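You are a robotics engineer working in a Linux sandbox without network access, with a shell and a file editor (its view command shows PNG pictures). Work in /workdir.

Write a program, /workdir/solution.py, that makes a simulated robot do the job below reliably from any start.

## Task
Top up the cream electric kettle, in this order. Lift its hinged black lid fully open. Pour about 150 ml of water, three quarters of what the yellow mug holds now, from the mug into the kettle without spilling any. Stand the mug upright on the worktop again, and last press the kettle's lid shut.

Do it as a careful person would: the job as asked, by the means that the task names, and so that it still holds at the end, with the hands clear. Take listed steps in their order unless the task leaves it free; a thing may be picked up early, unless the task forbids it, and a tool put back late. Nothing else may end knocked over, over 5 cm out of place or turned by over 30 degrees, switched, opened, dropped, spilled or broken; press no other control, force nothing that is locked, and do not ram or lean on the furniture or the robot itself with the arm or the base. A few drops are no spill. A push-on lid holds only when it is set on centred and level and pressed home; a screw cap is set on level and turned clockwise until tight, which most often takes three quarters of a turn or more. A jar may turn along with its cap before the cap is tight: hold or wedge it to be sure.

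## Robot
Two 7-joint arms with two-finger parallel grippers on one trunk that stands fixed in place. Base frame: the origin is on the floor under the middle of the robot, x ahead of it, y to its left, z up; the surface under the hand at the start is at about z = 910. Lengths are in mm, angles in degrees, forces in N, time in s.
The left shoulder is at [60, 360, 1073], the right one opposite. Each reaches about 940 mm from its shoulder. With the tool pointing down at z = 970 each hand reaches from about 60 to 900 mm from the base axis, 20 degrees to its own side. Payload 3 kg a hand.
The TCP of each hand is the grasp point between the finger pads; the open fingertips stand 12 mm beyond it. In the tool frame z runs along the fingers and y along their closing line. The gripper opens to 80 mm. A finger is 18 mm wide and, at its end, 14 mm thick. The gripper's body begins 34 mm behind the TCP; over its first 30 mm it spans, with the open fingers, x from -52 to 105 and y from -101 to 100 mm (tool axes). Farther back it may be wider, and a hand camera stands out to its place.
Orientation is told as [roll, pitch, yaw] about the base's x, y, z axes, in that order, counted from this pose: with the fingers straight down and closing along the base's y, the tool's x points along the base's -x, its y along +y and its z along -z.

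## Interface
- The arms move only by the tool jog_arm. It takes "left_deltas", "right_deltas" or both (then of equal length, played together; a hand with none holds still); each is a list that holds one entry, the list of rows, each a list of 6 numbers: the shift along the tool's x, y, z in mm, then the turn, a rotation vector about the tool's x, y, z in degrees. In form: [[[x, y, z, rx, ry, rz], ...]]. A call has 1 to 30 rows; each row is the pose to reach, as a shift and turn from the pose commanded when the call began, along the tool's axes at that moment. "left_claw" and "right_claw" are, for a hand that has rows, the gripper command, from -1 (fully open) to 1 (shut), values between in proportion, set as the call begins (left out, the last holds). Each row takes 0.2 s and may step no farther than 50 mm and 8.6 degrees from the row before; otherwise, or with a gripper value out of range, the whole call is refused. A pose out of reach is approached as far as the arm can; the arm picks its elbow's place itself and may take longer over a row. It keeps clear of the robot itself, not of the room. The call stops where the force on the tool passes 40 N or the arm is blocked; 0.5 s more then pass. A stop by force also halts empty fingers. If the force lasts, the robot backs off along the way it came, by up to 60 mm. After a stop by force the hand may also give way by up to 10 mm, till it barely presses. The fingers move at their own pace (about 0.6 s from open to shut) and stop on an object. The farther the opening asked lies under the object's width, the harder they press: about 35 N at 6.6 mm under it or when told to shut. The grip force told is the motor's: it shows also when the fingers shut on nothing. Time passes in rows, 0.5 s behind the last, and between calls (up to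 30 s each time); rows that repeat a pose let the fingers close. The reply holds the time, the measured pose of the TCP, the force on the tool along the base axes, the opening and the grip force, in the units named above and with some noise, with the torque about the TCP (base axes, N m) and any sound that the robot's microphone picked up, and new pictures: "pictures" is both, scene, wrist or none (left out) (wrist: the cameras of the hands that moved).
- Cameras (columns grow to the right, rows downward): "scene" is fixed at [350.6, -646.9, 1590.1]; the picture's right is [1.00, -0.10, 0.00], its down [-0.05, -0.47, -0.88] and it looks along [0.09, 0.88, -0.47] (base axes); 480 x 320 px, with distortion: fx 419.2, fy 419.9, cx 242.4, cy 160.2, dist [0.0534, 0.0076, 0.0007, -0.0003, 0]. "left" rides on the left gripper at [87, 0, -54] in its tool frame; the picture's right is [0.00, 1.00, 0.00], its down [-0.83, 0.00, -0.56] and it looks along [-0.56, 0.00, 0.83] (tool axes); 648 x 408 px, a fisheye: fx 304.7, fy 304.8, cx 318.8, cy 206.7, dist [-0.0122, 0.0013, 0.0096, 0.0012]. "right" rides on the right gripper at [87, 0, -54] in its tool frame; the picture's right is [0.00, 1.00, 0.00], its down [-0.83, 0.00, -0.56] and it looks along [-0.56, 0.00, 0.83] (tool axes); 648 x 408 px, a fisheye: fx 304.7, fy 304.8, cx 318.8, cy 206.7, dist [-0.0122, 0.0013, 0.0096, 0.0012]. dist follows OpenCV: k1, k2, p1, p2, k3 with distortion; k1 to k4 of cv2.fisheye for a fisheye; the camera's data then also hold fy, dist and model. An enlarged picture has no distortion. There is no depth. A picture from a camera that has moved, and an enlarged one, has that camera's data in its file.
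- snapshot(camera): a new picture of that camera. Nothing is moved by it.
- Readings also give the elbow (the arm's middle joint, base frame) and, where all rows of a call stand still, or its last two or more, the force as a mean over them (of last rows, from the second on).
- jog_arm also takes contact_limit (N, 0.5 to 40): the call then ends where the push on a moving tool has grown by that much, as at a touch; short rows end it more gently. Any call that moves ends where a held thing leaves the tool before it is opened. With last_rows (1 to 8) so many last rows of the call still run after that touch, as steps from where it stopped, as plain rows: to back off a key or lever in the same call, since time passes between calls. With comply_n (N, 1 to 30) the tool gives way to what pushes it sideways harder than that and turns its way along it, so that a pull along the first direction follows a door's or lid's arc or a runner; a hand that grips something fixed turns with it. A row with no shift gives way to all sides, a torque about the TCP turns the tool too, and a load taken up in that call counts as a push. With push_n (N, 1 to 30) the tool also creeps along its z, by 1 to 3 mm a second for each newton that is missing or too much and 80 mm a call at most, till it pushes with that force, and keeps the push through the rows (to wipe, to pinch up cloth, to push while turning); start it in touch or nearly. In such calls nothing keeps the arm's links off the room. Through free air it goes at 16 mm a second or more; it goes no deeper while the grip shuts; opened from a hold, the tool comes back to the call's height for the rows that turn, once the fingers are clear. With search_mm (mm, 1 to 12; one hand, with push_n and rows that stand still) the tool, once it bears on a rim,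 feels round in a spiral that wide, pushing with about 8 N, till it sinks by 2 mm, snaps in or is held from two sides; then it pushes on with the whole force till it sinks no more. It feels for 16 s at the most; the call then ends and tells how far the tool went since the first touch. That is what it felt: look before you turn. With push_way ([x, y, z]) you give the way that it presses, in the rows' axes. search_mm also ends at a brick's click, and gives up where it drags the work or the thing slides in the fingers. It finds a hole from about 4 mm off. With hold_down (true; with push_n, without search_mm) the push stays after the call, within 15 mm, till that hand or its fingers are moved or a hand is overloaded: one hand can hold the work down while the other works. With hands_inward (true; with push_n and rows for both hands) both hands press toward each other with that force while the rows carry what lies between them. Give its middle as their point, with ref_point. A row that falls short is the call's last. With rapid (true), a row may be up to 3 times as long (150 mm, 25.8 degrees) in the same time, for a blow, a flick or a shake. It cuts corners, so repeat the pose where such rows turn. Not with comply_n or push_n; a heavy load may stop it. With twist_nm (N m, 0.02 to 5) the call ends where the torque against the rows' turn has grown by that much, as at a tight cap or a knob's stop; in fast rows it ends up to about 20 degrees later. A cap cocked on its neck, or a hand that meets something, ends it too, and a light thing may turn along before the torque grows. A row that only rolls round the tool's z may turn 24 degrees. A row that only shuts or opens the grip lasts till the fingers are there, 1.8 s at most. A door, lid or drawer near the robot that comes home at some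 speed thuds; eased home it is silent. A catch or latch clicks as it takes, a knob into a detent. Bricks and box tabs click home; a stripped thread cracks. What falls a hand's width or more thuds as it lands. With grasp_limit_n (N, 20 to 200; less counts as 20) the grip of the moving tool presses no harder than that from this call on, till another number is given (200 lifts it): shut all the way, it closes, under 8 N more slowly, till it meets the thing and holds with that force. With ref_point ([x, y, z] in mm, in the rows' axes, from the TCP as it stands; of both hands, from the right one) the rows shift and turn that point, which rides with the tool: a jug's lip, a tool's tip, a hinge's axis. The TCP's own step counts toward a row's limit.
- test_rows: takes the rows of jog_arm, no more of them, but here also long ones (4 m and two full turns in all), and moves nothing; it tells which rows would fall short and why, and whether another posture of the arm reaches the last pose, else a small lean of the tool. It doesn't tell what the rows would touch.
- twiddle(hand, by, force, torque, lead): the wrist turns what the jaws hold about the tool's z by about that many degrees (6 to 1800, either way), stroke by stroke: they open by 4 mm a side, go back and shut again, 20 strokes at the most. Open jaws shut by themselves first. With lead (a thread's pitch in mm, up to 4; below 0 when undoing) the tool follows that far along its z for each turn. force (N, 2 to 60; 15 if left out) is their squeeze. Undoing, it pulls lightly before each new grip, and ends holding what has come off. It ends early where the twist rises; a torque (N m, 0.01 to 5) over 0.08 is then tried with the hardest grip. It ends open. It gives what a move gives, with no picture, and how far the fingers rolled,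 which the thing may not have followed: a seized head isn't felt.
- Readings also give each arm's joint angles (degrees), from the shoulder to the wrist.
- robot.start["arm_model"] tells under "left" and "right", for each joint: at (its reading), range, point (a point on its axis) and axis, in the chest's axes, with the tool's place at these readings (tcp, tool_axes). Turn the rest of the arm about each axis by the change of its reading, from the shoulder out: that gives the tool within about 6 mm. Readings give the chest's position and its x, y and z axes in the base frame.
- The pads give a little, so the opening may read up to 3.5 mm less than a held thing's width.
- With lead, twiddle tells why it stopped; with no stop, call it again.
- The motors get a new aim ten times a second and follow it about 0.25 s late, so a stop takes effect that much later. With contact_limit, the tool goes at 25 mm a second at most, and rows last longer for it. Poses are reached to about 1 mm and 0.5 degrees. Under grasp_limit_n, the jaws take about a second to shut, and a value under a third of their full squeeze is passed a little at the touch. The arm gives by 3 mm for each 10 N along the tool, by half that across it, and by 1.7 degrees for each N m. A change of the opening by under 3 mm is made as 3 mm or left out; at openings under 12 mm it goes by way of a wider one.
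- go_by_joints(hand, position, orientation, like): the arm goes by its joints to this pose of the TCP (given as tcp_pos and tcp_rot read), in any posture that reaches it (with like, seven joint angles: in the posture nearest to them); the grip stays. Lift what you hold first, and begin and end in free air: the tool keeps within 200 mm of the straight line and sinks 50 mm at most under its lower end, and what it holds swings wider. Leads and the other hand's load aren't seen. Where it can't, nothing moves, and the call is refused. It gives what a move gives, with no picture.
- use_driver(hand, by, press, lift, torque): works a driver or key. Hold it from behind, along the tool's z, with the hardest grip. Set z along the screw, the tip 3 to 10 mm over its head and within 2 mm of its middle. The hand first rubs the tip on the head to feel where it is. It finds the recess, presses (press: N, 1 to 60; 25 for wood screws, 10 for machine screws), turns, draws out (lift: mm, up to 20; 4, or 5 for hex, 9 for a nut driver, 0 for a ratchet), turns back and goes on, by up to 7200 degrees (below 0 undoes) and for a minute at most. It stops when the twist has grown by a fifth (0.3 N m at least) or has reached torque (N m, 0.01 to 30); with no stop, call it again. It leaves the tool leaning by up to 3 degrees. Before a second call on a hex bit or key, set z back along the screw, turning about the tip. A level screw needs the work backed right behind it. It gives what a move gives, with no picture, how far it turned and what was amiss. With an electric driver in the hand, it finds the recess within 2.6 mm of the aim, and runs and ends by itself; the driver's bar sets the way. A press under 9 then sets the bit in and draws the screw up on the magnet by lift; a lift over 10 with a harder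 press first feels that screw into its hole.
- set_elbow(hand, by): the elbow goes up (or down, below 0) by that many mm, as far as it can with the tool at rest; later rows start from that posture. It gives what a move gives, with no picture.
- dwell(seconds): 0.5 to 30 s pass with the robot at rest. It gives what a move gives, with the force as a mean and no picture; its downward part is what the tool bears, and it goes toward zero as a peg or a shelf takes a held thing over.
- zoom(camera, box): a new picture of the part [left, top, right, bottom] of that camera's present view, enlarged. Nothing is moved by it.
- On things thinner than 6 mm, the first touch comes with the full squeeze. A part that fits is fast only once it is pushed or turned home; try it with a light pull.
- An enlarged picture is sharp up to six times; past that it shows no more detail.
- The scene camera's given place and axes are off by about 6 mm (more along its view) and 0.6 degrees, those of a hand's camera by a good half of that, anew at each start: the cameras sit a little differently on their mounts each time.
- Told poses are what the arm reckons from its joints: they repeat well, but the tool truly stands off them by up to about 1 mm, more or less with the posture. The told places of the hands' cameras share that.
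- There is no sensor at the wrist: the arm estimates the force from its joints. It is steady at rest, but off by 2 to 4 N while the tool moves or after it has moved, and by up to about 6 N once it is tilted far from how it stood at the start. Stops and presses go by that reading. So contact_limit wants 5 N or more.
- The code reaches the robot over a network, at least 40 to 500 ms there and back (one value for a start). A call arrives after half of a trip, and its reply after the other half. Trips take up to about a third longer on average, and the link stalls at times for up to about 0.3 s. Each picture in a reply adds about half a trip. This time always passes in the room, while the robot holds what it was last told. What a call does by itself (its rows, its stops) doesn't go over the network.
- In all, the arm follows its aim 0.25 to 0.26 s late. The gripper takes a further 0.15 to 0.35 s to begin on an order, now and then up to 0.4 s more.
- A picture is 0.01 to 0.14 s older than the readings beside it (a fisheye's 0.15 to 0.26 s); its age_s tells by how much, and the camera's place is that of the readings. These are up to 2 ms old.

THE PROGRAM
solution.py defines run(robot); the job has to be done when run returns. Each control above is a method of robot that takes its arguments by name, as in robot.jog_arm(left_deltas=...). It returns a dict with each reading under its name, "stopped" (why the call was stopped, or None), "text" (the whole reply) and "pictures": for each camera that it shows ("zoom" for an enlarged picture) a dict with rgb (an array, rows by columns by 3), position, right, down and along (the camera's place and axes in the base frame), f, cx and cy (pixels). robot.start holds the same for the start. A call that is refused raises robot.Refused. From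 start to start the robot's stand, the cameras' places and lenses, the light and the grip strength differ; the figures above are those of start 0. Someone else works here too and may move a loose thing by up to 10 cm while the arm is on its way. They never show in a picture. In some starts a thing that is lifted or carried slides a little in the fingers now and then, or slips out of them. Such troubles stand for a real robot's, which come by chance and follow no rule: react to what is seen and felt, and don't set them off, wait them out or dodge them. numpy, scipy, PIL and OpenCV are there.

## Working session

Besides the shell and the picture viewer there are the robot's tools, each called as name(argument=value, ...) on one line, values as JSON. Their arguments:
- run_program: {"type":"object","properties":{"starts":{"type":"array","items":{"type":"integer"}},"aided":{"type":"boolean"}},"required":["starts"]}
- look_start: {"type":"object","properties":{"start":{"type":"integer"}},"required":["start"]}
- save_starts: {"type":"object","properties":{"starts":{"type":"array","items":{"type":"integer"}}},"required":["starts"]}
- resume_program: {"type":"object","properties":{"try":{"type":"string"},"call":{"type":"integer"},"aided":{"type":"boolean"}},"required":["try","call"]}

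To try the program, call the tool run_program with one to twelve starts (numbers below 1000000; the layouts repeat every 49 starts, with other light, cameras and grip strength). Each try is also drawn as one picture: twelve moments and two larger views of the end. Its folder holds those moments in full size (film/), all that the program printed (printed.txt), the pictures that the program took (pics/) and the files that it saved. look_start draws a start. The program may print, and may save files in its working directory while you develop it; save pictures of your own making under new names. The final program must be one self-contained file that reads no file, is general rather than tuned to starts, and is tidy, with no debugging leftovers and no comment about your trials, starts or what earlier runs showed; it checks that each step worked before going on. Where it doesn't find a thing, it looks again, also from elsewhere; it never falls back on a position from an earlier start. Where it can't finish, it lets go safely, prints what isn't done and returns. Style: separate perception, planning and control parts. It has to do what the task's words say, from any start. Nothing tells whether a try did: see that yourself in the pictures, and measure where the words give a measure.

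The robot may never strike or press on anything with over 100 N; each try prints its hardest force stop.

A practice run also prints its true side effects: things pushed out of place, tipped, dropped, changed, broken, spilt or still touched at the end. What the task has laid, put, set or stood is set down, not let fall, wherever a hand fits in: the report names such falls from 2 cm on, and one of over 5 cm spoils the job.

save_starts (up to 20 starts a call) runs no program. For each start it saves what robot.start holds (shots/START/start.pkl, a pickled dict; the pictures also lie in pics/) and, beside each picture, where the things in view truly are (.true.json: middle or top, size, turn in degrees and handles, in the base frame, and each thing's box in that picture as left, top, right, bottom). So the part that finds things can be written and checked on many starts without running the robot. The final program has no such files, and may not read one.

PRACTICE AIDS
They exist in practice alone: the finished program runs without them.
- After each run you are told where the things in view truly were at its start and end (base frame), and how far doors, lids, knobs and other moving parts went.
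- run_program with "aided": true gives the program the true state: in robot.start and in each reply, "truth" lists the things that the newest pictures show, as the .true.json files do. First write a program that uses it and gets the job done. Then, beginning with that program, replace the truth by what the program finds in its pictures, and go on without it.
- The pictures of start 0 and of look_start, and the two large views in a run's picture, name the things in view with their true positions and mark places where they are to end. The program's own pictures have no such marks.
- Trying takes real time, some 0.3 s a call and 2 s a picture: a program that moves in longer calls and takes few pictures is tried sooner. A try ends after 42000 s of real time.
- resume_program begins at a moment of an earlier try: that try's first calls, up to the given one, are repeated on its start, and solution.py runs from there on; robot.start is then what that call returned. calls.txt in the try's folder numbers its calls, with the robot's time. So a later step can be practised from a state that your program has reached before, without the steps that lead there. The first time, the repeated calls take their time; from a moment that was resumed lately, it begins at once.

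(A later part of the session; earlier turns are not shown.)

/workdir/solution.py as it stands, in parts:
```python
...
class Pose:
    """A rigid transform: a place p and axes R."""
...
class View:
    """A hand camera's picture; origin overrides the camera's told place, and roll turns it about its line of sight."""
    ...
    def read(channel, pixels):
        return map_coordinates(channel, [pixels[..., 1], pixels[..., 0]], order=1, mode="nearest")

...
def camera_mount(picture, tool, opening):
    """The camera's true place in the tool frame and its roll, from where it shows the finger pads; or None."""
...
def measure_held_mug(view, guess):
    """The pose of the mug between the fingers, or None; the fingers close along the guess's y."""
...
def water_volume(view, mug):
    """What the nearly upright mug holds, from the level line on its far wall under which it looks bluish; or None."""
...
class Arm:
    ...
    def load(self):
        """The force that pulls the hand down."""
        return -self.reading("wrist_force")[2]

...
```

View /workdir/runs/030_start52/film.png

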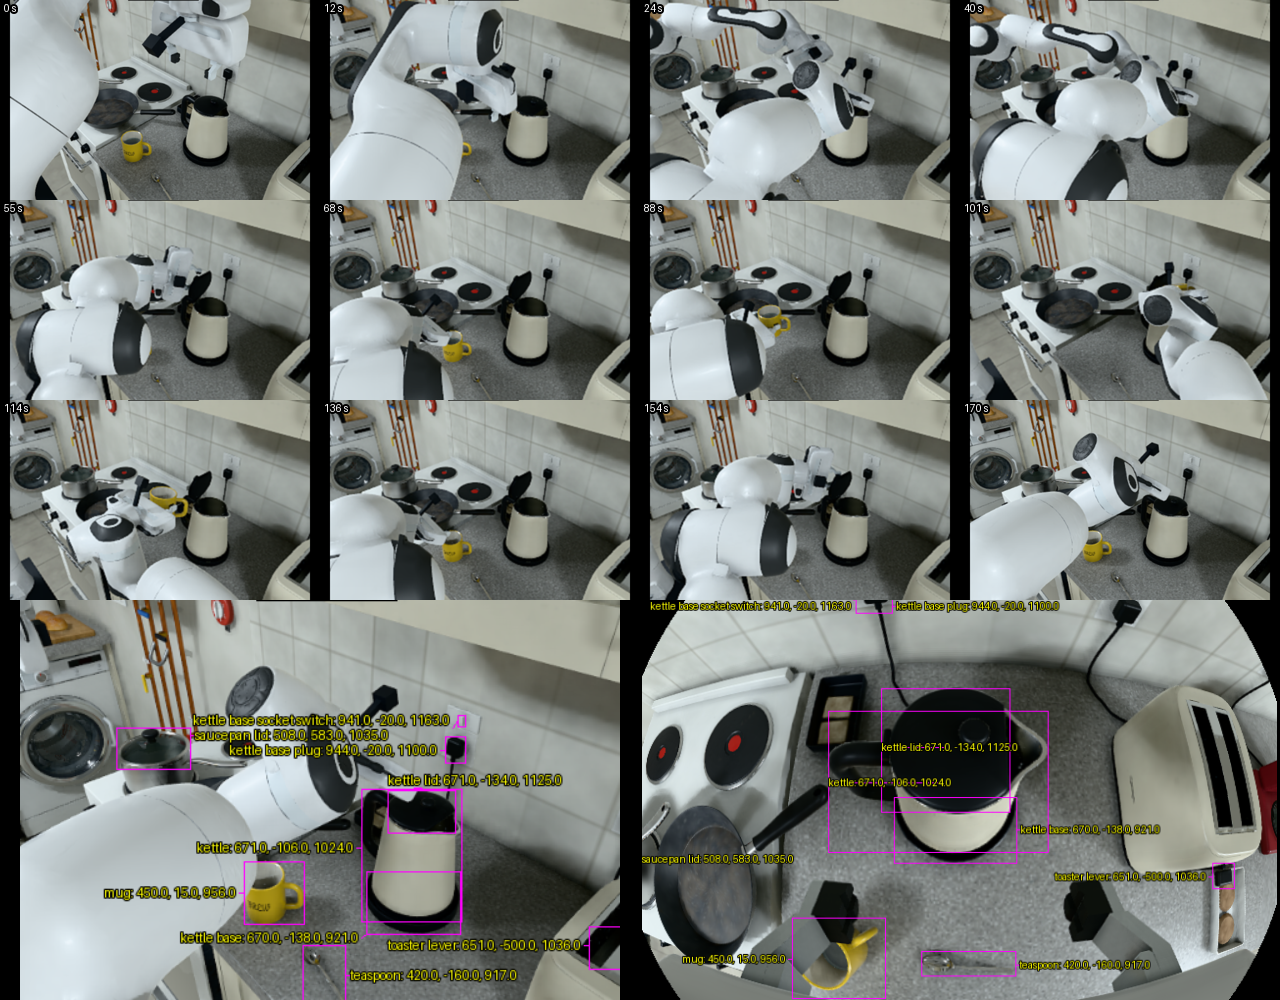

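```bash
cd /workdir; cat > dev/t_levels.py <<'EOF'
import sys,glob,json,numpy as np,cv2
from PIL import Image
sys.path.insert(0,'/workdir')
import solution as S
def pic(f):
    d=json.load(open(f[:-4]+'.json')); d['rgb']=np.array(Image.open(f).convert('RGB')); return d
C=np.array([[0,1,0],[-0.83,0,-0.56],[-0.56,0,0.83]],float); C/=np.linalg.norm(C,axis=1)[:,None]
def hand(p):
    W=np.array([p['right'],p['down'],p['along']]); u,_,v=np.linalg.svd(W.T@C); R=u@v
    return S.Pose(np.array(p['position'])-R@[87,0,-54],R)
tiles=[]
for s in range(44,56):
    fs=sorted(glob.glob(f'runs/030_start{s}/pics/*_right.png'))[1:]
    ms=[S.camera_mount(pic(fs[i]),hand(pic(fs[i])),79.6) for i in (0,2,3)]
    m=np.median([x for x in ms if x is not None],axis=0)
    out=[];col=[]
    for i in (6,11):
        p=pic(fs[i]);h=hand(p);v=S.View(p,h(m[:3]),m[3])
        mug=S.measure_held_mug(v,h@S.MUG_HOLD)
        out.append(None if mug is None else S.water_volume(v,mug))
        col.append(cv2.resize(p['rgb'][70:290,210:430],(210,210)))
    tiles.append(np.vstack(col))
    print(s,len(fs),[None if x is None else round(x) for x in out], None if None in out else (round(out[0]-out[1]),round((out[0]-out[1])/out[0],2)), open(f'runs/030_start{s}/printed.txt').read().strip()[:48])
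Image.fromarray(np.vstack([np.hstack(tiles[:6]),np.hstack(tiles[6:])])).save('dev/levels_030.png')
EOF
python3 dev/t_levels.py; rm -rf __pycache__
```

```text
44 18 [200, 56] (144, np.float64(0.72)) Done: about 144 ml of the mug's 200 ml poured, a
45 18 [200, 52] (149, np.float64(0.74)) Done: about 149 ml of the mug's 200 ml poured, a
46 18 [200, 54] (145, np.float64(0.73)) Done: about 144 ml of the mug's 200 ml poured, a
47 18 [200, 52] (148, np.float64(0.74)) Done: about 148 ml of the mug's 200 ml poured, a
48 18 [201, 52] (149, np.float64(0.74)) Done: about 149 ml of the mug's 201 ml poured, a
49 18 [200, 53] (146, np.float64(0.73)) Done: about 146 ml of the mug's 200 ml poured, a
50 18 [200, 49] (152, np.float64(0.76)) Done: about 152 ml of the mug's 200 ml poured, a
51 18 [200, 54] (146, np.float64(0.73)) Done: about 146 ml of the mug's 200 ml poured, a
52 18 [200, 48] (153, np.float64(0.76)) Done: about 153 ml of the mug's 200 ml poured, a
53 18 [200, 52] (149, np.float64(0.74)) Done: about 148 ml of the mug's 200 ml poured, a
54 18 [200, 52] (148, np.float64(0.74)) Done: about 147 ml of the mug's 200 ml poured, a
55 18 [200, 51] (150, np.float64(0.75)) Done: about 150 ml of the mug's 200 ml poured, a
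```

View /workdir/dev/levels_030.png

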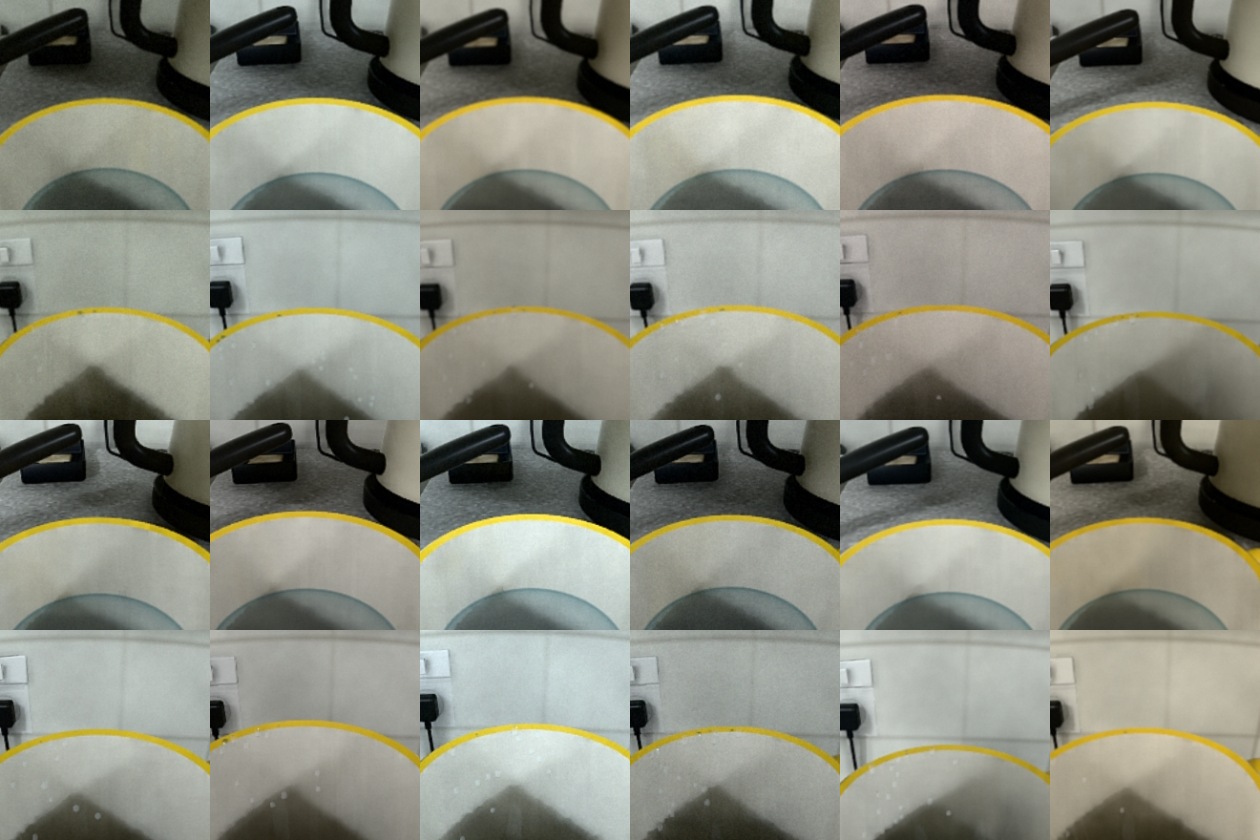

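```bash
cd /workdir; sed -i 's/p\[.rgb.\]\[70:290,210:430\]/p["rgb"][148:408,190:450]/' dev/t_levels.py; python3 dev/t_levels.py >/dev/null; rm -rf __pycache__; md5sum solution.py dev/candidate2.py; cmp solution.py runs/030_start55/solution.py && echo same-as-tested; grep -n "#" solution.py | grep -v "====" | cut -c1-130
```

```text
37a72317604cbe3b4fe50b6a3a8b93c2  solution.py
37a72317604cbe3b4fe50b6a3a8b93c2  dev/candidate2.py
same-as-tested
14:# Geometry
117:# Shapes of the two things
187:# Perception
476:# Planning
488:# Joints of the left arm, parked and reaching for the kettle, with its elbow out of the right arm's way.
492:# Joints of the right arm with its elbow out, in which the wrist tips the mug without a flip.
495:# The mug in the tool frame as it is meant to be held; the mug's x is the way that the fingers point.
500:# By tilt: the way of the pour, and how far the lip is beyond and above the middle of the kettle's rim.
501:# This keeps the hand off the open lid and the mug's wet side over the opening.
609:# Control
704:# The job
727:    # ---- looking ----
789:    # ---- the lid ----
876:    # ---- the mug ----
1012:    # ---- after a failed step ----
```

View /workdir/dev/levels_030.png

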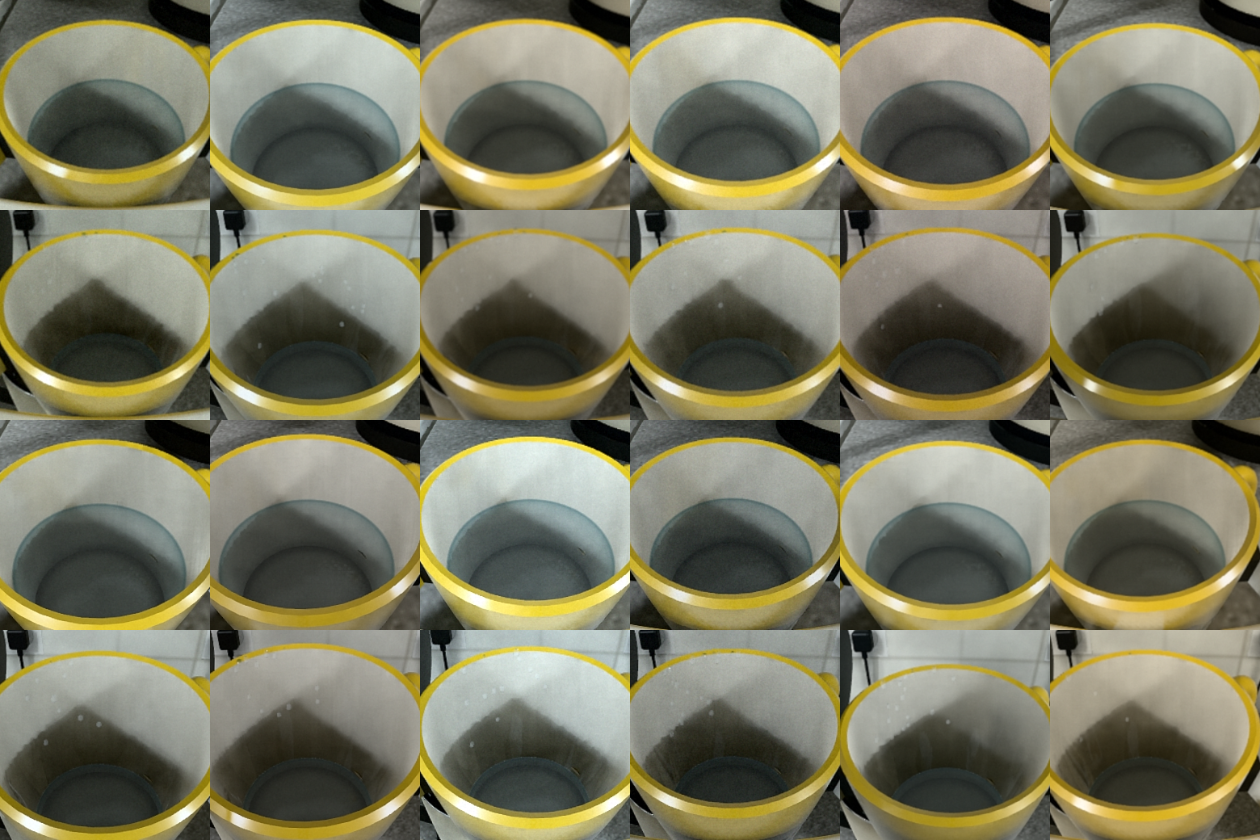

